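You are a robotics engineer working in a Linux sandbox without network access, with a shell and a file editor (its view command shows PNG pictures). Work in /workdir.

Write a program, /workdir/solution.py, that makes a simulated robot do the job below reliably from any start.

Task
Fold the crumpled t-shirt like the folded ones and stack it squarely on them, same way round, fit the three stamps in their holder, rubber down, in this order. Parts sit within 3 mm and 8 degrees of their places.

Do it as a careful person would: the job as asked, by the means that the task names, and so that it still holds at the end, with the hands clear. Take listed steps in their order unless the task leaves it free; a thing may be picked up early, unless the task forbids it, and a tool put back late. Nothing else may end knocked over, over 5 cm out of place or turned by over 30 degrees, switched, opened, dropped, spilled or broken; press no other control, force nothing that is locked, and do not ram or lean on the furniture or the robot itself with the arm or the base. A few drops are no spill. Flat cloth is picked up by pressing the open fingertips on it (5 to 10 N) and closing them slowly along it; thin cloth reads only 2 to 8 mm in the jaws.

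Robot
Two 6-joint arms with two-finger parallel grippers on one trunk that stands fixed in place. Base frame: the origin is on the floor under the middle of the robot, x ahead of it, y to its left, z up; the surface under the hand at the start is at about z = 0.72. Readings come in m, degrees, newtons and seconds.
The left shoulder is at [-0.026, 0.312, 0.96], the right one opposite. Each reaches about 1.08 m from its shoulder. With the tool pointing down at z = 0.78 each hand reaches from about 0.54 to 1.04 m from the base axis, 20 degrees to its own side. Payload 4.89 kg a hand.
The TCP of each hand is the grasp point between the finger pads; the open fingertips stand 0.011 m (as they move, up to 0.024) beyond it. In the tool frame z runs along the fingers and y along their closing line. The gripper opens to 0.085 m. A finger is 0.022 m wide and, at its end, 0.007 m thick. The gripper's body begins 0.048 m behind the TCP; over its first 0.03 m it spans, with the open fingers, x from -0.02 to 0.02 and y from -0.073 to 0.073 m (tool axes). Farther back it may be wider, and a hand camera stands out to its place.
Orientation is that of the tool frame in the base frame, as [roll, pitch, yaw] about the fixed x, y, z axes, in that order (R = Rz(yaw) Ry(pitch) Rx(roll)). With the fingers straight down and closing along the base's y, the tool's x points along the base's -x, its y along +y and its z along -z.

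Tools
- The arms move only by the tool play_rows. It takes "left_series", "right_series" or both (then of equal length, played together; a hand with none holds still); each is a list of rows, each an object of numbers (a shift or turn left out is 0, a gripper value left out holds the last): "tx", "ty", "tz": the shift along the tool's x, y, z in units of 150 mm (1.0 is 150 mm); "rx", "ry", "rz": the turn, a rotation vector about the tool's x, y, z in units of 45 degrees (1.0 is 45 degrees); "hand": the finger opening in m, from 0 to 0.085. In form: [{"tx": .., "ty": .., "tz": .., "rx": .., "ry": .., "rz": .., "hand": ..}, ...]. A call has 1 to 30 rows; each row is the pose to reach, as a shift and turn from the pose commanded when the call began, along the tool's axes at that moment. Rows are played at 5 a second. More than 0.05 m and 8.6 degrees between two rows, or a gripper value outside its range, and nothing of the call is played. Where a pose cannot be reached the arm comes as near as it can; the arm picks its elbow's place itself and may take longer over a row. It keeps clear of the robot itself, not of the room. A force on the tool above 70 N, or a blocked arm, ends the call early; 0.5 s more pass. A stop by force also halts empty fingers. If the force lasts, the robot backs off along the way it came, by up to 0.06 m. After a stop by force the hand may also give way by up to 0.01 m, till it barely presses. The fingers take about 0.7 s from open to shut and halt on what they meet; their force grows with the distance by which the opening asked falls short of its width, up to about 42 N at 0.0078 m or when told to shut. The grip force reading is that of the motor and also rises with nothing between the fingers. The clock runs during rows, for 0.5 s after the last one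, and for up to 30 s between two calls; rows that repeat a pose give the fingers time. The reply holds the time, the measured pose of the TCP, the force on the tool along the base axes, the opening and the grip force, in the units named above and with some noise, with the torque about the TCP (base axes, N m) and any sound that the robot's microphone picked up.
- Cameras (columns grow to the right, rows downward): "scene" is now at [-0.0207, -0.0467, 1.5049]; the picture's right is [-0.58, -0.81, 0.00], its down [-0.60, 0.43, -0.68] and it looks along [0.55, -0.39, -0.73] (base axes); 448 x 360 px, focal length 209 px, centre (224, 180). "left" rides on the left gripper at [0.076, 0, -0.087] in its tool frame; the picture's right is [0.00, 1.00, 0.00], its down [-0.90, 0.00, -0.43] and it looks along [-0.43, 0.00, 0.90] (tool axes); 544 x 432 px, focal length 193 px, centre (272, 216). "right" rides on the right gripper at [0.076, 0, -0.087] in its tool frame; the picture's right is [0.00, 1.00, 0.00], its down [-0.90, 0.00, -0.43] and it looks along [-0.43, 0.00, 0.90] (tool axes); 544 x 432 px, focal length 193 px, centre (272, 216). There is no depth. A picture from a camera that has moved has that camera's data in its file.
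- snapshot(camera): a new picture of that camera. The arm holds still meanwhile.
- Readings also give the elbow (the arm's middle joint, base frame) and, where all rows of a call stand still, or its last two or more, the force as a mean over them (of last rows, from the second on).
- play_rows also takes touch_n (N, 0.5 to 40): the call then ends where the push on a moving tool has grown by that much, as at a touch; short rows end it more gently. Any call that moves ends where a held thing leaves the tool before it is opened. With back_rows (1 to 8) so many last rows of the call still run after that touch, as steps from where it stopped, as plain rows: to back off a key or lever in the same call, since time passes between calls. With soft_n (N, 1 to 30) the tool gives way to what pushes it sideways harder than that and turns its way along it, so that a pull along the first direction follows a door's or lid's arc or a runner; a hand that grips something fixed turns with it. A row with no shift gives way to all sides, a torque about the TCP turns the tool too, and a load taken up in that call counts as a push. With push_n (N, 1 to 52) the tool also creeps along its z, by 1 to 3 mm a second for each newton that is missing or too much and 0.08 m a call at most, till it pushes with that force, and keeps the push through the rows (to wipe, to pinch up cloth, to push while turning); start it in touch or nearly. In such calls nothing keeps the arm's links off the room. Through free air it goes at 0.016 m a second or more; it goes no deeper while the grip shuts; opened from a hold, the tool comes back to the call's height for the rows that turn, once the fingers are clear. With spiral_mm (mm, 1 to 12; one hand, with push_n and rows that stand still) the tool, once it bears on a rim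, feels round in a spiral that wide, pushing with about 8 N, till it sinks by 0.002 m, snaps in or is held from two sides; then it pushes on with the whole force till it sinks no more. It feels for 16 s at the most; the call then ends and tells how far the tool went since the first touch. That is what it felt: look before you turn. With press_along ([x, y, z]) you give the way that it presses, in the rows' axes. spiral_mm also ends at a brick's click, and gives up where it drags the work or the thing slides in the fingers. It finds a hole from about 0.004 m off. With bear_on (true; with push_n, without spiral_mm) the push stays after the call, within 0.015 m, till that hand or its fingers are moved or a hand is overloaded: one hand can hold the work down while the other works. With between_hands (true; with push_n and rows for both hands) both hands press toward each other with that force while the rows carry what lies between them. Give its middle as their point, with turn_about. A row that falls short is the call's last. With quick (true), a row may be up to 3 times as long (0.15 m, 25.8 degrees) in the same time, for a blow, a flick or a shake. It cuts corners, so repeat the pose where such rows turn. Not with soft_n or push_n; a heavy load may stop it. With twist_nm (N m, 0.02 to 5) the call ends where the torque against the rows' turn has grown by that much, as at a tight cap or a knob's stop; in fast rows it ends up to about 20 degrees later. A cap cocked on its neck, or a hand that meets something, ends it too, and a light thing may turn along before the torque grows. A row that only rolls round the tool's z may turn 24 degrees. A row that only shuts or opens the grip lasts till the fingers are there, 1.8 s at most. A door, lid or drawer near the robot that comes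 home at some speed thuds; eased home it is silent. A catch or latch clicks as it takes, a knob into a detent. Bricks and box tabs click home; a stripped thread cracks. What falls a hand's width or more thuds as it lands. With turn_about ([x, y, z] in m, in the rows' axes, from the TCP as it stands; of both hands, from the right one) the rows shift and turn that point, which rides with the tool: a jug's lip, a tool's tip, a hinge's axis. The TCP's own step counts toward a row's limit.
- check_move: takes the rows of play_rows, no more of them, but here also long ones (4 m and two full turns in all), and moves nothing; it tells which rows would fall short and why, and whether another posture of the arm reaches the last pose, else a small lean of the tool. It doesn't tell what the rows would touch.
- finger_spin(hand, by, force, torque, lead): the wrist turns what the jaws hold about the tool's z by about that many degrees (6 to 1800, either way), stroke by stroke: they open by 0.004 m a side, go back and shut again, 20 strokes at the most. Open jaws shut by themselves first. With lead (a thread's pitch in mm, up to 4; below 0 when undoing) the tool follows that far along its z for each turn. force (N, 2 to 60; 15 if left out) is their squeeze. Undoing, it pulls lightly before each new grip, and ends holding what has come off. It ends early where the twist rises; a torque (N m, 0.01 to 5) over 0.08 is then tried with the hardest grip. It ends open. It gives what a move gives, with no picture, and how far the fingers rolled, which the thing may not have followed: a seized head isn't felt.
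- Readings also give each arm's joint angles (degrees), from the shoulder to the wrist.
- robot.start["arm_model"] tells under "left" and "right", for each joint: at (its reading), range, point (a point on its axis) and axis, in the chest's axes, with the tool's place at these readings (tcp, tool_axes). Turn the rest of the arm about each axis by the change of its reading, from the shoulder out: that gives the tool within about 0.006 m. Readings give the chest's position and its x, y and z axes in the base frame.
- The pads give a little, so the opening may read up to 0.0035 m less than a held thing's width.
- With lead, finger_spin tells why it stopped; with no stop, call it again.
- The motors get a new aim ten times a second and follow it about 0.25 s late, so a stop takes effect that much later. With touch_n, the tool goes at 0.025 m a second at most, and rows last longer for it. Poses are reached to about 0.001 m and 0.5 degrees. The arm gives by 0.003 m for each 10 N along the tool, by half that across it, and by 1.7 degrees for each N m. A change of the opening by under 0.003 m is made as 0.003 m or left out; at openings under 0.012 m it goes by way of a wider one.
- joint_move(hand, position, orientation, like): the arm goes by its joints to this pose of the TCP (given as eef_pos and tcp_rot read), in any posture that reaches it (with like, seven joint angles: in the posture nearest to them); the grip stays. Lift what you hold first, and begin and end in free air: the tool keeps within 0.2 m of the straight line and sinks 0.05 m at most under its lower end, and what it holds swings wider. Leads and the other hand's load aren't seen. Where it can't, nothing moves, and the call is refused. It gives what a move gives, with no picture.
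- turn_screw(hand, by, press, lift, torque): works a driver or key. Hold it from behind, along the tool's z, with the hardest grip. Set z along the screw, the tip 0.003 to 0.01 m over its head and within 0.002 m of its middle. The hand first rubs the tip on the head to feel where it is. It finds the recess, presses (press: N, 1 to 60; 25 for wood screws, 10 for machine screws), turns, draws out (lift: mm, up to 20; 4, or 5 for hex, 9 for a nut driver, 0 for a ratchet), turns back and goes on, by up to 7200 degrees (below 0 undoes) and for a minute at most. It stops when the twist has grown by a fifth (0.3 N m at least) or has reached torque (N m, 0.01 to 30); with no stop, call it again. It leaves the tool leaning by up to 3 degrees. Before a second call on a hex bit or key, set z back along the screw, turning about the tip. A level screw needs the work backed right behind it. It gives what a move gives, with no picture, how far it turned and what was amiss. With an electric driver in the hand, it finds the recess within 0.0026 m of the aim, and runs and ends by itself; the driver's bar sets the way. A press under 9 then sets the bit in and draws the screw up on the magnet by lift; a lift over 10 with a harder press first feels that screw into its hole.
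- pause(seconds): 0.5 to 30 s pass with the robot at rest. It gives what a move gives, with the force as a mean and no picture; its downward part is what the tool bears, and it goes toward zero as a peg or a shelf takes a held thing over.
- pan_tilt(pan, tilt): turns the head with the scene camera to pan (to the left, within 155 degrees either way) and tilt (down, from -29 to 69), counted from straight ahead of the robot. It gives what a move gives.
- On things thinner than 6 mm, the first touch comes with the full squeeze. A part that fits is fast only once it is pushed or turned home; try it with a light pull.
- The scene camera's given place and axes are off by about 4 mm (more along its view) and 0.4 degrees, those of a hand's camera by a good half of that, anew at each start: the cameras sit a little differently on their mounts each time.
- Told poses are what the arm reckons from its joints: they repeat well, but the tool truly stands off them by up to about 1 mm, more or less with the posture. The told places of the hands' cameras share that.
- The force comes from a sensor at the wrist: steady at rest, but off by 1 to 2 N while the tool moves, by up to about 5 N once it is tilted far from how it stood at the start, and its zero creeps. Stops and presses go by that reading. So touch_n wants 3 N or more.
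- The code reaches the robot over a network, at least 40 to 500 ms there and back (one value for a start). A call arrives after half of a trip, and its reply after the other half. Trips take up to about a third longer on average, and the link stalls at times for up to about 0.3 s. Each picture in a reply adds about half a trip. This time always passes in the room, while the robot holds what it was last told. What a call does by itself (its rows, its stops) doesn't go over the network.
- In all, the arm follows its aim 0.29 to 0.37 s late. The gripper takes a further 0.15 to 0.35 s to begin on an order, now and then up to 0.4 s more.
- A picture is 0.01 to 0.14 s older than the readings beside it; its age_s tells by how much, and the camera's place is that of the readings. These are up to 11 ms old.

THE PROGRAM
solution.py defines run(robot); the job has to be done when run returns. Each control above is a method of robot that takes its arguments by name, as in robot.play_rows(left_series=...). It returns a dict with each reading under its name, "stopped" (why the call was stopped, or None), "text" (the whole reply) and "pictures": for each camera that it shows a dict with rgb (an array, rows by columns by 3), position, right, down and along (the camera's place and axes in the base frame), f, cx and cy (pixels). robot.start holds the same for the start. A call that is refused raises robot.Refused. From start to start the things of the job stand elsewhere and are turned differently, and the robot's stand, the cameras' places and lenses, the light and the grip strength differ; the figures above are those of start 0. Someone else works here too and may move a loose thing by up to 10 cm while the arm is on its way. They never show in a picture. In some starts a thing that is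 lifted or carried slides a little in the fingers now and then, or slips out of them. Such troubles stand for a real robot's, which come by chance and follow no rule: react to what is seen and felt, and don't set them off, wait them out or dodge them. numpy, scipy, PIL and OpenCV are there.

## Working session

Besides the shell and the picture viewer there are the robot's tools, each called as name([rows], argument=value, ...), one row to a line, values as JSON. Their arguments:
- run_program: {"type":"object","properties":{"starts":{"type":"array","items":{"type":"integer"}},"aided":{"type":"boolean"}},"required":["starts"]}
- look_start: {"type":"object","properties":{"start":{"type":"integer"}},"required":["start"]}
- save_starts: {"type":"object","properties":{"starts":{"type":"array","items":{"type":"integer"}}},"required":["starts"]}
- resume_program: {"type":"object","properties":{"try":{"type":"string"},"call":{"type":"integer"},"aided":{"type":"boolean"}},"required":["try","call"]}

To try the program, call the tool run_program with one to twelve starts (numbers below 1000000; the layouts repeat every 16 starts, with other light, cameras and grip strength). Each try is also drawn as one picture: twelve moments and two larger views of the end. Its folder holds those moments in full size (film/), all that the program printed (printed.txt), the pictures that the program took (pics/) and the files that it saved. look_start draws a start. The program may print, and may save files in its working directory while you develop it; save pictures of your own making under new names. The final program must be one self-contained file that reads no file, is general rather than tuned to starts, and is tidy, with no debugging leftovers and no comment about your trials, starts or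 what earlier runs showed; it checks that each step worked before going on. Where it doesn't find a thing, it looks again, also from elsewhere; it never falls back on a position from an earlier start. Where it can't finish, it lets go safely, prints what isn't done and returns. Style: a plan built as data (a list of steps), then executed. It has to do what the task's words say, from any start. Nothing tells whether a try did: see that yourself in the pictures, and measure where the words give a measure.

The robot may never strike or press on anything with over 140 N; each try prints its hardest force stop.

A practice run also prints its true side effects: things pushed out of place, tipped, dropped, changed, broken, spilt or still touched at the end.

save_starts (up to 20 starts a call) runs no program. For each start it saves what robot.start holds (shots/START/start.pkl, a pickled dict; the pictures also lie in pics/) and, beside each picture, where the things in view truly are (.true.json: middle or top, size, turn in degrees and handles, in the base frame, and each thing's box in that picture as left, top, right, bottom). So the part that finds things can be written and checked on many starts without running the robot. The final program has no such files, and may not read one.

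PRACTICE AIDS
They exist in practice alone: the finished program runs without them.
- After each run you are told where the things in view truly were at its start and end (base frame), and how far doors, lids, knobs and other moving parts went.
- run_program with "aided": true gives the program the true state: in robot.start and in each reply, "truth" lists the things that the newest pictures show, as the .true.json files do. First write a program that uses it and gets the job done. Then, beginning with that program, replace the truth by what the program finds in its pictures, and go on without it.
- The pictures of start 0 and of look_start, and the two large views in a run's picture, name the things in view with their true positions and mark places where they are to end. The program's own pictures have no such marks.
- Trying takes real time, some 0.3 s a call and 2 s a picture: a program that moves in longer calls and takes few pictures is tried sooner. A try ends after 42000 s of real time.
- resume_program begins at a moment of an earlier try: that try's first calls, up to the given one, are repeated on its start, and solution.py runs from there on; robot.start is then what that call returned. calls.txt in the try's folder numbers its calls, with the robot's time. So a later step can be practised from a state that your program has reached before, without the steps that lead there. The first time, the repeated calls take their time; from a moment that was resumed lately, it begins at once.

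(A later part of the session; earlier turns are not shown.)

```bash
cd /workdir; cat src/g_find.py src/h_spread.py
```

```text
# ---------------------------------------------------------------- steps: looking round

def survey(work):
    """Maps the tables from several places, and tells the pile from the crumpled shirt."""
    for x, y, z in itertools.islice(work.vantages, 4):
        work.travel({hand: pose((x, y * SIDE[hand]), z) for hand in HANDS}, dict.fromkeys(HANDS, OPEN))
        work.overviews += [View(work.snapshot(hand), ROOM_GRID, TABLE_Z, OPEN) for hand in HANDS]
        if len(work.overviews) == 2:
            work.call("pan_tilt", pan=0, tilt=55)
            work.overviews.append(View(work.snapshot("scene"), ROOM_GRID, TABLE_Z))
    work.room = room = Room(work.overviews)
    if len(room.shirts) < 2:
        raise Setback("the pile and the crumpled shirt are not both in view")
    for pile in room.shirts[:4]:
        with contextlib.suppress(Setback):
            work.pile = find_pile(work, room.middle(pile))
            heap = next(piece for piece in room.shirts if piece is not pile)
            work.shirt_near = room.middle(heap)
            room.settle(pile, heap)
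            work.flat_places = places_to_fold(room, work.pile)
            return
    raise Setback("none of the shirts in view is folded")


def find_pile(work, near):
    """The place of the pile's top shirt."""
    for height in (0.33, 0.42):
        cloth = Cloth(work.look(near, height, PILE_Z - 0.004, 0.26, 0.0015))
        fit, near = cloth.packet(), cloth.middle
        if cloth.whole:
            break
    if not fit or fit.share < 0.85 or not 0.031 < cloth.area < 0.045:
        raise Setback("the pile is not in view")
    return fit.place


def by_pile(work, points, margin):
    return (abs(unplaced(points, work.pile) + (PACKET_LENGTH / 2, 0)) < margin + vec(PACKET_LENGTH, PACKET_WIDTH) / 2).all(-1)


def find_shirt(work):
    """The shirt as it lies on the table now, or None if it shows nowhere beside the pile."""
    if work.cloth:
        return work.cloth
    elsewhere = [vec(0.55, y) for y in (0.0, 0.5, -0.5, 0.95, -0.95)]
    for near in [work.shirt_near] + sorted(elsewhere, key=lambda spot: norm(spot - work.shirt_near)):
        with contextlib.suppress(Setback):
            for height, turn in ((0.53, 0), (0.53, 0), (0.6, 70)):
                view = work.look(near, height, TABLE_Z + 0.008, turn=turn)
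                points = view.grid.points
                work.cloth = Cloth(view, by_pile(work, points, 0.035) | (work.room.clearance(points) < -0.12))
                work.shirt_near = near = work.cloth.middle
                if work.cloth.whole and norm(near - points.mean((0, 1))) < 0.15:
                    break
        if work.cloth:
            return work.cloth


def find_holder(work):
    """Measures the holder's place and tells which way round it stands."""
    room = work.room
    round_pile = placed((-PACKET_LENGTH / 2, 0) + 0.25 * heading(np.arange(0, 360, 90)), work.pile)
    for near in [room.middle(piece) for piece in room.holders[:3]] + list(round_pile):
        with contextlib.suppress(Setback):
            rough = holder_in(work.look(near, 0.28, RIM_Z, 0.25), near)
            views = work.look_closely(rough[:2], RIM_Z, 0.14, 0.0007, rough[2])
            work.holder = agreed_place([pockets_matched(view, holder_in(view, rough[:2])) for view in views], 360)
            return
    raise Setback("the holder is not in view")


def agreed_place(places, symmetry):
    first, second = places
    turn = wrap(second[2] - first[2], symmetry)
    if norm(second[:2] - first[:2]) > 0.014 or abs(turn) > 10:
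        raise Setback("two views disagree")
    return vec(*(first[:2] + second[:2]) / 2, first[2] + turn / 2)


def find_stamp(work, stamp):
    """The stamp's place, and the close views of it."""
    offsets = [vec(-0.05, 0)] + [radius * heading(angle) for radius in (0.17, 0.33) for angle in range(210, -150, -60)]
    for spot in placed(offsets, (*work.holder[:2], work.pile[2])):
        with contextlib.suppress(Setback):
            overview = work.look(spot, 0.25, TABLE_Z + STAMP_HEIGHT, 0.33, 0.0012)
            for mark in sorted(marks_in(overview, stamp), key=lambda mark: norm(mark - work.holder[:2]))[:2]:
                with contextlib.suppress(Setback):
                    views = list(work.look_closely(mark, TABLE_Z + STAMP_HEIGHT, 0.085, 0.0005))
                    return agreed_place([stamp_in(view, stamp, mark) for view in views], stamp.symmetry), views
    raise Setback(f"the {stamp.name} stamp is not in view")


# ---------------------------------------------------------------- steps: spreading the shirt out

PINCH_DEPTH = 0.03
DROP, USUAL_SLACK = 0.31, 0.08
MIRRORS = np.array([(1, 1), (1, -1)])

Hold = namedtuple("Hold", "corner inwards length")
HEM_HOLD = Hold(vec(-SHIRT_LENGTH, 0.125), vec(1, 0), 0.41)
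SLACK_HOLD = Hold(vec(-SHIRT_LENGTH, 0.1), vec(1, 0), 0.41)
SHOULDER_HOLD = Hold(vec(-0.041, 0.122), vec(-0.92, -0.39), 0.37)


def pinch_pose(edge, inwards, depth=PINCH_DEPTH, z=TABLE_Z):
    """Where the fingertips meet when they take an edge; they lean a little towards the cloth."""
    return pose(edge + depth * inwards, z + 0.002, bearing(inwards) - 90, 3 * inwards)


def lay_track(end, yaw, along, length, lean=30, rest=0.014, drag=0.04, z=TABLE_Z):
    """Lays hanging cloth of this length down by drawing it along; its leading face comes to lie below."""
    behind = vec(length + drag, length + drag - 0.02, (length + drag + 0.05) / 2, 0.07, 0)
    heights = vec(length + 0.04, length - 0.01, length / 2 + 0.02, 0.05, rest)
    return pose(end - behind[:, None] * along, z + heights, yaw, np.outer(vec(0, 0, 0.35, 0.7, 1), -lean * along))


def lay_down(work, poses, first, sweep=0.0):
    """Follows a way that ends with a lay track, and lets go."""
    work.carry(*legs_of(poses, BRISK, first, -5))
    work.shirt_near = np.mean([p[::BETWEEN][[-4, -1], :2] for p in poses.values()], (0, 1))
    work.move(*legs_of(poses, 0.3, -5, -2), *legs_of(poses, GENTLE, -2))
    work.release(sweep=sweep)


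def lifted_ends(starts):
    """Tracks from pinches at the two ends of a drawn-out shirt up, and apart till it is taut."""
    line = unit(starts[::-1, :2] - starts[:, :2])
    lifts = pose(starts[:, :2] + 0.015 * line, TABLE_Z + DROP + 0.08, bearing(line) - 90)
    return np.stack([starts, lifts, lifts - pose(USUAL_SLACK / 2 * line, 0)], 1)


def draw_out(work, cloth, starts, span=0.04):
    """Lifts the shirt by the first of these pinches that is in reach, and draws it out, the print's heart to the left."""
    length = 0.49
    places, clear = work.room.places(np.array([(0.06, 0.04), (-length, 0.11), (-length, -0.11), (0.06, -0.04)]), 1200)
    next_holds = [lifted_ends(np.array([pinch_pose(vec(0, 0), vec(-1, 0)), pinch_pose(vec(-length, y), vec(1, 0))]))
                  for y in (0.07, -0.07)]
    fitness = soft_least(clear + 0.02, *(margins_of(work.room, tracks_at(hold, places)) for hold in next_holds))
    lay = lay_track(vec(0, 0), 90, vec(1, 0), length, lean=20, drag=0.0)
    lay[0, 2] += 0.05
    for start in starts:
        by_leaf = cloth.print and (start[:2] - cloth.print.middle) @ turned(cloth.print.collarwards, -90) > 0.1
        foot_distances = [norm(places[:, :2] - foot) + 9 * (norm(start[:2] - foot) > 1.0) for foot in ARM_FOOT.values()]
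        upright = 0.2 * (1.15 - np.min(foot_distances, 0))
        merits = soft_least(fitness, upright, (-0.07 if by_leaf else 0.07) * heading(places[:, 2])[:, 1])
        good = np.argsort(-merits)[:150]
        first = [[start, pose(start[:2], lay[0, 2], start[3])]]
        way = best_way(work.room, chained(first, tracks_at([lay], places[good])), merits[good])
        if way.margin > ENOUGH:
            work.pinch(way, span)
            lay_down(work, way.poses, 0)
            return True
    return False


def by_tip(work, cloth):
    """Draws the shirt out by a cuff, or else by whatever stands out."""
    cuff, tips = cloth.find(CUFF), cloth.tips()[:6]
    if cuff.share > 0.92:
        tips = np.vstack([cloth.nearest(cuff.at((-0.108, 0.236))), tips])
    return draw_out(work, cloth, [pinch_pose(tip, unit(cloth.inwards(tip) + unit(cloth.middle - tip)), 0.035)
                                  for tip in tips if work.room.clearance(tip) > -0.03])


def onward_margins(work, places, face_up):
    """The margins for taking a shirt, laid down broadside at these places, by its hem to where it is folded."""
    hem = tracks_at([[pinch_pose(vec(-0.33, y), vec(1, 0))] for y in (0.125, -0.125)], places)
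    flat_place = work.flat_places[0][0]
    lay = tracks_at(flat_tracks(HEM_HOLD, face_up), flat_place)
    turn = abs(wrap(places[:, 2] + 180 * face_up - flat_place[2]))
    return soft_least(margins_of(work.room, chained(hem, lay[:, :, -1:])) + 0.01, 0.0006 * (90 - turn))


def broadside_way(work, cloth, ends):
    """The best way from pinches at the two ends up, apart and down; the first end is taken for the heart's."""
    first = lifted_ends(np.array([pinch_pose(end, unit(cloth.inwards(end) + unit(far - end)))
                                  for end, far in (ends, ends[::-1])]))
    half = norm(first[0, -1, :2] - first[1, -1, :2]) / 2
    side = np.array([(0.03, half + 0.01), (-0.17, 0.19), (-0.34, 0.14)])
    places, clear = work.room.places(np.vstack([side, side[::-1] * (1, -1)]), 1500)
    lays = [lay_track(vec(0, y), -90 - 90 * np.sign(y), vec(1, 0), DROP, 0, 0.012, 0.01) for y in (half, -half)]
    choices, merits = [], []
    for face_up in (True, False):
        fitness = soft_least(clear + 0.02, onward_margins(work, places, face_up))
        good = np.argsort(-fitness)[:120]
        choices.append(chained(first if face_up else first[::-1], tracks_at(lays, places[good])))
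        merits.append(fitness[good])
    return best_way(work.room, np.vstack(choices), np.concatenate(merits))


def by_ends(work, cloth):
    """Pulls a drawn-out shirt taut between its ends, and lays it down broadside."""
    ends = cloth.ends()
    if norm(ends[0] - ends[1]) < 0.38 or cloth.area > 0.7 * SHIRT_AREA:
        return False
    ways = (broadside_way(work, cloth, pair) for pair in (ends, ends[::-1]))
    way = next((way for way in ways if way.margin > ENOUGH), None)
    if not way:
        return False
    work.pinch(way)
    work.carry(*legs_of(way.poses, BRISK, 0, 1))
    wider = pull_taut(work) - 0.015 - USUAL_SLACK
    outwards = {hand: unit(way.poses[hand][:, :2] - way.poses[other(hand)][:, :2]) for hand in HANDS}
    lay_down(work, {hand: p + pose(outwards[hand] * wider / 2, 0) for hand, p in way.poses.items()}, 2)
    work.heart_end = min(way.poses.values(), key=lambda p: norm(p[0, :2] - ends[0]))[-1, :2]
    return True


def pull_taut(work):
    """Draws the hands apart till the cloth between them pulls, and tells how far that was."""
    here = {hand: work.pose(hand) for hand in HANDS}
    apart = {hand: p + pose(0.09 * unit(p[:2] - here[other(hand)][:2]), 0) for hand, p in here.items()}
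    work.play(Leg(apart, 0.05), touch_n=3)
    return sum(norm(work.pose(hand)[:2] - p[:2]) for hand, p in here.items())


def flat_tracks(hold, face_up):
    """Tracks, in the shirt's own frame, that lay it on its face from a hold at two corners."""
    along = vec(-np.sign(hold.inwards[0]), 0)
    return [lay_track((corner + PINCH_DEPTH * inwards) * (1, -1 if face_up else 1),
                      bearing(inwards) - 90 + 180 * face_up, along, hold.length, 10, 0.011)
            for corner, inwards in zip(hold.corner * MIRRORS, hold.inwards * MIRRORS)]


def lay_flat(work, cloth, hold, corners, angle):
    """Lifts the shirt by two corners of one end, and lays it down where it can be folded."""
    if cloth.print or hold is not HEM_HOLD or work.heart_end is None:
        face_up = bool(cloth.print) and cloth.print.collarwards @ heading(angle) > 0
    else:
        face_up = (work.heart_end - corners.mean(0)) @ heading(angle + 90) > 0
    onwards, firsts = np.sign(hold.inwards[0]) * heading(angle), []
    for corner, inwards in zip(corners, turned(hold.inwards * MIRRORS, angle)):
        start = pinch_pose(cloth.edge(corner, inwards, 0.015), inwards)
        firsts.append([start, pose(start[:2] + 0.08 * onwards, TABLE_Z + hold.length + 0.06, start[3])])
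    places, fitness = work.flat_places
    way = best_way(work.room, chained(firsts, tracks_at(flat_tracks(hold, face_up), places)), fitness)
    if way.margin < BARELY:
        return False
    work.pinch(way)
    lay_down(work, way.poses, 0, 0.045 * face_up)
    return True


def by_edge(work, cloth, shape, hold):
    fit = cloth.find(shape)
    found = fit.share > 0.93 and cloth.area > 0.45 * SHIRT_AREA
    return found and lay_flat(work, cloth, hold, fit.at(hold.corner * MIRRORS), fit.place[2])


def by_hem(work, cloth):
    return by_edge(work, cloth, HEM, HEM_HOLD)


def by_shoulders(work, cloth):
    return by_edge(work, cloth, SHOULDERS, SHOULDER_HOLD)


def by_corner(work, cloth):
    """Takes a shirt that lies in a triangle by the slack edge at its narrow tip, which is the hem."""
    edge = cloth.slack_edge()
    if not edge or cloth.area < 0.5 * SHIRT_AREA:
        return False
    tip, along = edge
    angle = bearing(along) + 90 * np.sign((cloth.middle - tip) @ turned(along, 90))
    corners = tip + 0.13 * along + turned(vec(0, SLACK_HOLD.corner[1]) * MIRRORS, angle)
    return lay_flat(work, cloth, SLACK_HOLD, corners, angle)


def off_pile(work):
    """Draws a shirt that lies on the pile back onto the table."""
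    work.cloth = stack_seen(work)
    collar = pinch_pose(placed(vec(-0.012, 0), work.pile), -heading(work.pile[2]), 0.045, PILE_Z)
    if not draw_out(work, work.cloth, [collar], 0.06):
        raise Setback("the shirt is out of reach")


def back_of(cloth):
    """The fit of a shirt that lies spread out on its face, or None."""
    fit = not cloth.print and cloth.area > 0.8 * SHIRT_AREA and cloth.find(BODY)
    return fit if fit and fit.share > 0.95 else None


def rolled_sides(cloth, place):
    """The sides on which the shoulder is rolled under."""
    depths = cloth.grid.read(cloth.grid.depth(cloth.mask), placed(vec(-0.058, 0.155) * MIRRORS, place))
    return vec(1, -1)[depths < -0.018]


def by_sleeve(work, cloth):
    """Draws a sleeve out from under the body, where its cuff shows."""
    fit = back_of(cloth)
    for side in rolled_sides(cloth, fit.place) if fit else ():
        outline = unplaced(cloth.outline, fit.place)
        out = np.where(abs(outline[:, 0] + 0.17) < 0.09, side * outline[:, 1], 0)
        start = pinch_pose(outline[out > out.max() - 0.004].mean(0), vec(0, -side), 0.018)
        track = [start, raised(start, 0.012), pose((-0.125, 0.215 * side), TABLE_Z + 0.012, start[3])]
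        way = best_way(work.room, tracks_at([track], fit.place))
        if out.max() > 0.162 and way.margin > ENOUGH:
            work.pinch(way)
            work.move(*legs_of(way.poses, 0.1))
            work.release()
            return True
    return False


def is_smooth(cloth, fit):
    creased = cloth.creased(fit.place, vec(-0.39, -0.1), vec(-0.06, 0.1))
    return fit.bend() < 0.02 and creased < 0.065 and not len(rolled_sides(cloth, fit.place))


HOLDS = (by_sleeve, by_sleeve, by_hem, by_hem, by_hem, by_shoulders, by_corner, by_corner, by_ends, by_tip)
SMOOTHING = (by_sleeve, by_hem)


def spread_shirt(work):
    """Takes the best hold that the shirt offers, again and again, till it lies flat on its face within reach."""
    holds = list(HOLDS)
    for _ in range(14):
        cloth = find_shirt(work)
        if not cloth:
            off_pile(work)
            continue
        fit = back_of(cloth)
        foldable = fit and folding_margins(work.room, fit.place, unplaced(cloth.outline, fit.place)) > BARELY
        worthwhile = holds if not foldable else [] if is_smooth(cloth, fit) else [h for h in SMOOTHING if h in holds]
        hold = next((hold for hold in dict.fromkeys(worthwhile) if hold(work, cloth)), None)
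        if hold is by_tip:
            holds = list(HOLDS)
        elif hold:
            holds.remove(hold)
        elif foldable:
            work.shirt_angle = fit.place[2]
            return
        else:
            raise Setback("the shirt offers no hold within reach")
    raise Setback("the shirt will not lie flat")
```

```bash
cd /workdir; cat src/i_fold.py src/j_stamps.py src/k_plan.py
```

```text
# ---------------------------------------------------------------- steps: folding and stacking

SleeveHold = namedtuple("SleeveHold", "down depth worth")
SLEEVE_HOLDS = (SleeveHold(0.0, PINCH_DEPTH, 0.03), SleeveHold(0.04, PINCH_DEPTH, 0.018), SleeveHold(0.015, 0.065, 0.015))
CROSS_FOLD_X = -0.232
CrossHold = namedtuple("CrossHold", "offsets lean worth")
CROSS_HOLDS = (CrossHold((0.068, -0.068), 0, AMPLE), CrossHold((0.076, -0.076), 0, 0.02),
               CrossHold((0.068, -0.068), 15, 0.015), CrossHold((0.068, -0.068), -15, 0.015), CrossHold((0,), 0, -0.003))
CarryHold = namedtuple("CarryHold", "offsets depth worth")
CARRY_HOLDS = (CarryHold((0.066, -0.066), 0.045, AMPLE), CarryHold((0,), 0.05, 0.03))
CARRY_SPAN, CARRY_REST = 0.06, 0.02


def fold_track(start, end, rest, lean=30):
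    """From a pinch in an arc over to the end, the fingers leaning back onto the fold."""
    over, t = end - start[:2], np.linspace(0.25, 1, 4)
    turn = 2 * wrap(bearing(over) - bearing(start[4:]))
    heights = 0.004 + (rest - 0.004) * t + 0.4 * norm(over) * np.sin(np.pi * t)
    return np.vstack([start, pose(start[:2] + np.outer(1 - np.cos(np.pi * t), over / 2), TABLE_Z + heights,
                                  start[3] + turn * t, np.outer(-lean * t, unit(over)))])


def side_tracks(outline, side, hold=SLEEVE_HOLDS[0]):
    """Tracks that fold in the sleeve and the hem's corner where these stand out on this side, the longer first."""
    x, y = outline[:, 0], side * outline[:, 1]
    line = np.interp(x, *np.transpose(FOLDED_SIDE[:-3:-1]))
    tracks = []
    for beyond in sorted((np.where(zone, y - line, -1) for zone in (x > -0.25, x < -0.38)), key=np.max, reverse=True):
        if beyond.max() > 0.013:
            edge_x = x[beyond > beyond.max() - 0.02].mean()
            down, depth, _ = hold if edge_x > -0.25 else SLEEVE_HOLDS[0]
            i = np.argmax(beyond - 10 * abs(x - edge_x + down) - (beyond < beyond.max() - 0.035))
            start = pinch_pose(outline[i], vec(0, -side), min(depth, 0.005 + beyond[i] / 2))
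            end_y = min(2 * line[i] - side * start[1] + 0.004, side * start[1] - 0.03)
            tracks.append(fold_track(start, vec(min(x[i], -0.1), side * end_y), 0.018))
    return tracks


def collar_edge(outline, y):
    """The point of an outline's collar end that lies so far from its middle line."""
    return outline[np.argmin(abs(outline[:, 1] - y) + (outline[:, 0] < -0.1))]


def cross_tracks(outline, hold):
    """Tracks that fold the collar end over the hem end."""
    tracks = []
    for y in hold.offsets:
        start = pinch_pose(collar_edge(outline, y), vec(-1, 0))
        tracks.append(fold_track(start, vec(2 * CROSS_FOLD_X - start[0] + 0.004, 1.04 * start[1]), 0.023, 15))
        tracks[-1][1:, 5] += hold.lean * vec(0.5, 1, 1, 1) - 6 * np.sign(y)
    return tracks


def carry_tracks(outline, z, places, pile, hold):
    """Tracks that lift the folded shirt by its collar end and lay it on the pile, for each of its places."""
    lifts, lays = [], []
    for y in hold.offsets:
        start = pinch_pose(collar_edge(outline, y), vec(-1, 0), hold.depth, z)
        taut = start[:2] * (1, 1.03)
        lifts.append([start, pose(taut - (0.12, 0), PILE_Z + 0.23, start[3], (-15, 0))])
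        lays.append(lay_track(taut + (0.008, 0), start[3], vec(1, 0), 0.17, 20, CARRY_REST, 0.01, PILE_Z))
        lays[-1][:3, 4] = -15
    return chained(tracks_at(lifts, places), tracks_at(lays, pile))


def folding_margins(room, places, outline):
    """The margins for all folds at each place; one hand will do for the sides, but two are better."""
    def margins(*tracks, most=AMPLE):
        return np.minimum(margins_of(room, tracks_at(tracks, places)), most)

    found = [np.max([margins(*cross_tracks(STRIP[0], hold), most=hold.worth) for hold in CROSS_HOLDS], 0)]
    for side in (1, -1):
        if tracks := side_tracks(outline, side):
            first = np.max([margins(side_tracks(outline, side, hold)[0], most=hold.worth) for hold in SLEEVE_HOLDS], 0)
            found.append(np.maximum(margins(*tracks), np.min([first, *map(margins, tracks[1:])], 0)))
    return np.min(found, 0)


def places_to_fold(room, pile):
    """The best places for the flat shirt, and their margins."""
    side = np.array([(0.01, 0.05), (-0.1, 0.22), (-0.19, 0.195), (-0.2, 0.155), (-0.435, 0.15)])
    places, clear = room.places(np.vstack([side, side[::-1] * (1, -1)]), 2500)
    fitness = soft_least(clear + 0.012, margins_of(room, tracks_at(flat_tracks(HEM_HOLD, True), places)))
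    good = varied(places, fitness, 450)
    places, fitness = places[good], fitness[good]
    folded = np.column_stack([placed(vec(2 * CROSS_FOLD_X, 0), places), places[:, 2] + 180])
    carrying = np.max([np.minimum(margins_of(room, carry_tracks(PACKET[0], TABLE_Z, folded, pile, hold)), hold.worth)
                       for hold in CARRY_HOLDS], 0)
    fitness = soft_least(fitness, folding_margins(room, places, FLAT[0]) - 0.005, carrying)
    good = fitting(fitness + 0.005)
    good = good[varied(places[good], fitness[good], 100)]
    return places[good], fitness[good]


def shirt_as(work, *shapes):
    """The shirt's place, and its outline in its own frame; it has to have one of these shapes."""
    cloth = find_shirt(work)
    fits = [cloth.find(shape, work.shirt_angle + np.arange(-20, 21, 5)) for shape in shapes] if cloth else []
    fit = max(fits, key=lambda fit: fit.share, default=None)
    if not fit or fit.share < 0.6:
        raise Spoilt("the shirt has lost its shape")
    work.shirt_angle = fit.place[2]
    return fit.place, unplaced(cloth.outline, fit.place)


def fold_over(work, place, *choices, sweep=0.0):
    """Folds along the first of these sets of tracks for which the arms have room, or else the roomiest."""
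    ways = []
    for tracks in choices:
        ways.append(best_way(work.room, tracks_at(tracks, place)))
        if ways[-1].margin > work.leeway - 0.015:
            break
    way = max(ways, key=lambda way: way.margin)
    if way.margin < BARELY + ENOUGH:
        raise Spoilt("the shirt lies out of reach")
    work.pinch(way)
    work.move(*legs_of(way.poses, GENTLE))
    work.release(sweep=sweep)


def fold_side(work, side):
    """Folds one side in, and again whatever of it still stands out."""
    for folds_left in range(4, -1, -1):
        place, outline = shirt_as(work, *STAGES[side])
        tracks = side_tracks(outline, side)
        if not tracks:
            return
        if folds_left:
            choices = [side_tracks(outline, side, hold) for hold in SLEEVE_HOLDS]
            fold_over(work, place, *choices[:2], *(tracks[:1] for tracks in choices))
    raise Spoilt("a side of the shirt still stands out")


def fold_across(work):
    """Folds the collar end over the hem end, which brings the collar and the print on top."""
    if not is_packet(find_shirt(work)):
        place, outline = shirt_as(work, STRIP)
        fold_over(work, place, *(cross_tracks(outline, hold) for hold in CROSS_HOLDS), sweep=0.04)
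        work.shirt_near = placed(vec(1.5 * CROSS_FOLD_X, 0), place)
        if not is_packet(find_shirt(work)):
            raise Spoilt("the folded shirt is not neat")


def is_packet(cloth):
    fit = cloth and cloth.packet()
    return bool(fit) and fit.share > 0.8 and 0.03 < cloth.area < 0.047


def stack_seen(work):
    return Cloth(work.look(placed(vec(-PACKET_LENGTH / 2, 0), work.pile), 0.33, PILE_Z + 0.015, 0.3, 0.0015))


def carry_to_pile(work, cloth, z):
    """Lifts the folded shirt by its collar and lays it on the pile."""
    place = cloth.packet().place
    outline = unplaced(cloth.outline, place)
    ways = (best_way(work.room, carry_tracks(outline, z, place, work.pile, hold)) for hold in CARRY_HOLDS)
    way = next((way for way in ways if way.margin > ENOUGH), None)
    if not way:
        raise Spoilt("the folded shirt lies out of reach")
    work.cloth = cloth
    work.pinch(way, CARRY_SPAN)
    work.carry(*legs_of(way.poses, GENTLE, 0, 1), *legs_of(way.poses, 0.3, 1, 2))
    work.move(*legs_of(way.poses, 0.15, 2))
    work.release(sweep=0.035)


def stack_shirt(work):
    """Lays the folded shirt on the pile, and lays it anew if it is not square with it."""
    cloth, z = find_shirt(work), TABLE_Z
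    if not is_packet(cloth):
        raise Spoilt("the shirt has come unfolded")
    work.pile = find_pile(work, placed(vec(-PACKET_LENGTH / 2, 0), work.pile))
    for _ in range(3):
        carry_to_pile(work, cloth, z)
        cloth, z = stack_seen(work), PILE_Z
        if not is_packet(cloth):
            raise Spoilt("the shirt has come unfolded")
        place = cloth.packet().place
        corners = vec(0, -PACKET_LENGTH)[:, None] * (1, 0)
        if norm(placed(corners, place) - placed(corners, work.pile)).max() < 0.02:
            return
    raise Spoilt("the shirt does not lie squarely on the pile")


# ---------------------------------------------------------------- steps: fitting the stamps

TIP_HEIGHT = 0.016
FINGER_PLAY = 0.014


def room_for_grip(work, views, stamp, place, yaw, width):
    """The margin of the open fingers to what stands round the stamp, and of the gripper's body to the pile."""
    grid = views[0].grid
    standing = sum(view.blue() | view.wooden() & ~view.orange() for view in views) == len(views)
    own = abs(unplaced(grid.points, place)) < np.ptp(stamp.shape[0], axis=0) / 2 + 0.004
    fingers = [(x, side * (width + FINGER_PLAY + y) / 2) for x in (-0.011, 0, 0.011) for y in (0, 0.022) for side in (1, -1)]
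    free = -grid.read(grid.depth(grid.opened(standing & ~own.all(-1), 0.003)), placed(fingers, (*place[:2], yaw)), -1)
    body = placed([(x, y) for x in (-0.08, 0.02) for y in (-0.07, 0, 0.07)], (*place[:2], yaw))
    return 2 * min(free.min(), 0.02) - 0.01 * by_pile(work, body, 0.01).sum()


def way_to_pocket(work, stamp, place, views):
    """The best way from a grip on the stamp down into its pocket."""
    pocket = placed(stamp.pocket, work.holder)
    on_holder = (abs(unplaced(place[:2], work.holder)) < HOLDER_SIZE / 2).all()
    past_pile = by_pile(work, np.linspace(place[:2], pocket, 20), 0.035).any()
    tips = TIP_HEIGHT + vec(RIM_Z if on_holder else TABLE_Z, *[PILE_Z + (0.07 if past_pile else 0.003)] * 2,
                            RIM_Z + 0.005, POCKET_Z)
    tracks, merits = [], []
    for angle, width in stamp.widths.items():
        merit = room_for_grip(work, views, stamp, place, place[2] + angle, width)
        for turn in np.arange(0, 360, stamp.symmetry):
            yaws = angle + vec(place[2], place[2], *[work.holder[2] + turn] * 3)
            tracks.append([pose([place[:2]] * 2 + [pocket] * 3, tips + fingertip(width) - fingertip(0), yaws)])
            merits.append(merit)
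    way = best_way(work.room, tracks, vec(*merits), may_lean=False)
    if way.margin < ENOUGH - 0.02:
        raise Setback(f"the {stamp.name} stamp is out of reach")
    return way


def grip_stamp(work, stamp, place, way):
    (hand, poses), = way.poses.items()
    width = stamp.widths[min(stamp.widths, key=lambda angle: abs(wrap(poses[0, 3] - place[2] - angle, 180)))]
    work.travel({hand: raised(poses[0], 0.045)}, {hand: width + FINGER_PLAY})
    mark_near(work.view(hand, place[:2], TABLE_Z + STAMP_HEIGHT, 0.04, 0.001), stamp, place[:2], 0.009)
    work.move(Leg({hand: raised(poses[0], 0.022)}, 0.1))
    if cut_short(work.play(Leg({hand: poses[0]}, 0.03), touch_n=7)):
        raise Setback("a finger met something beside the stamp")
    work.way = way
    work.move(grip_leg([hand], width - 0.01))
    if abs(work.gap(hand) + 0.001 - width) > 0.004:
        raise Setback(f"the fingers do not hold the {stamp.name} stamp squarely")


def lower_into_pocket(work, way):
    """Sets the stamp down in its pocket, and feels round for that if it comes to rest on the rim."""
    (hand, poses), = way.poses.items()
    work.carry(*legs_of(way.poses, 0.1, 0, 1), *legs_of(way.poses, GENTLE, 1, 2), *legs_of(way.poses, 0.1, 2, 3))
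    work.play(Leg({hand: raised(poses[-1], -0.006)}, 0.015), touch_n=5)
    if work.pose(hand)[2] > poses[-1, 2] + 0.003:
        work.play(Leg({hand: work.aim(hand)}), push_n=12, spiral_mm=7)
    if work.gap(hand) < EMPTY_GAP or work.pose(hand)[2] > poses[-1, 2] + 0.004:
        raise Setback("the stamp does not go into its pocket")
    work.release(FINGER_PLAY)


def pressed_home(work, stamp, hand):
    """Presses on the stamp in its pocket with shut fingers, and tells whether its top is as low as it should be."""
    seated = pose(placed(stamp.pocket, work.holder), POCKET_Z + STAMP_HEIGHT + fingertip(0), work.pose(hand)[3])
    work.move(Leg({hand: raised(seated, 0.04)}, GENTLE), grip_leg([hand], 0.0), Leg({hand: raised(seated, 0.012)}, 0.1))
    work.play(Leg({hand: raised(seated, -0.008)}, 0.015), touch_n=8)
    height = work.pose(hand)[2] - seated[2]
    work.move(Leg({hand: raised(seated, 0.05)}, GENTLE))
    return abs(height) < 0.0025


def fit_stamp(work, stamp):
    place, views = find_stamp(work, stamp)
    way = way_to_pocket(work, stamp, place, views)
    grip_stamp(work, stamp, place, way)
    lower_into_pocket(work, way)
    if not pressed_home(work, stamp, *way.poses):
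        raise Setback(f"the {stamp.name} stamp does not sit in its pocket")


# ---------------------------------------------------------------- the plan

Step = namedtuple("Step", "name action arguments needs attempts", defaults=((), None, 4))

PLAN = [
    Step("survey the tables", survey, attempts=3),
    Step("spread the shirt out on its face", spread_shirt, needs="survey the tables", attempts=8),
    Step("fold in one side", fold_side, (1,), "spread the shirt out on its face"),
    Step("fold in the other side", fold_side, (-1,), "fold in one side"),
    Step("fold the collar end over", fold_across, needs="fold in the other side"),
    Step("stack the shirt on the pile", stack_shirt, needs="fold the collar end over"),
    Step("measure the holder", find_holder, needs="survey the tables", attempts=2),
    *(Step(f"fit the {stamp.name} stamp", fit_stamp, (stamp,), "measure the holder", 6) for stamp in STAMPS),
    Step("take the hands clear", Worker.travel, ({},), attempts=2),
]
REDO_FROM = 1


def run(robot):
    work, done, failures, index = Worker(robot), {None}, Counter(), 0
    while index < len(PLAN):
        step = PLAN[index]
        if step.needs not in done or failures[step.name] >= step.attempts:
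            index += 1
            continue
        try:
            step.action(work, *step.arguments)
            done.add(step.name)
            index += 1
        except Setback as setback:
            print(f"{step.name}: {setback}")
            failures[step.name] += 1
            work.let_go()
            if isinstance(setback, Spoilt) and failures[step.name] < step.attempts:
                done -= {later.name for later in PLAN[REDO_FROM:]}
                index = REDO_FROM
    missing = [step.name for step in PLAN if step.name not in done]
    print("Not done: " + "; ".join(missing) if missing else "All steps are done.")
```

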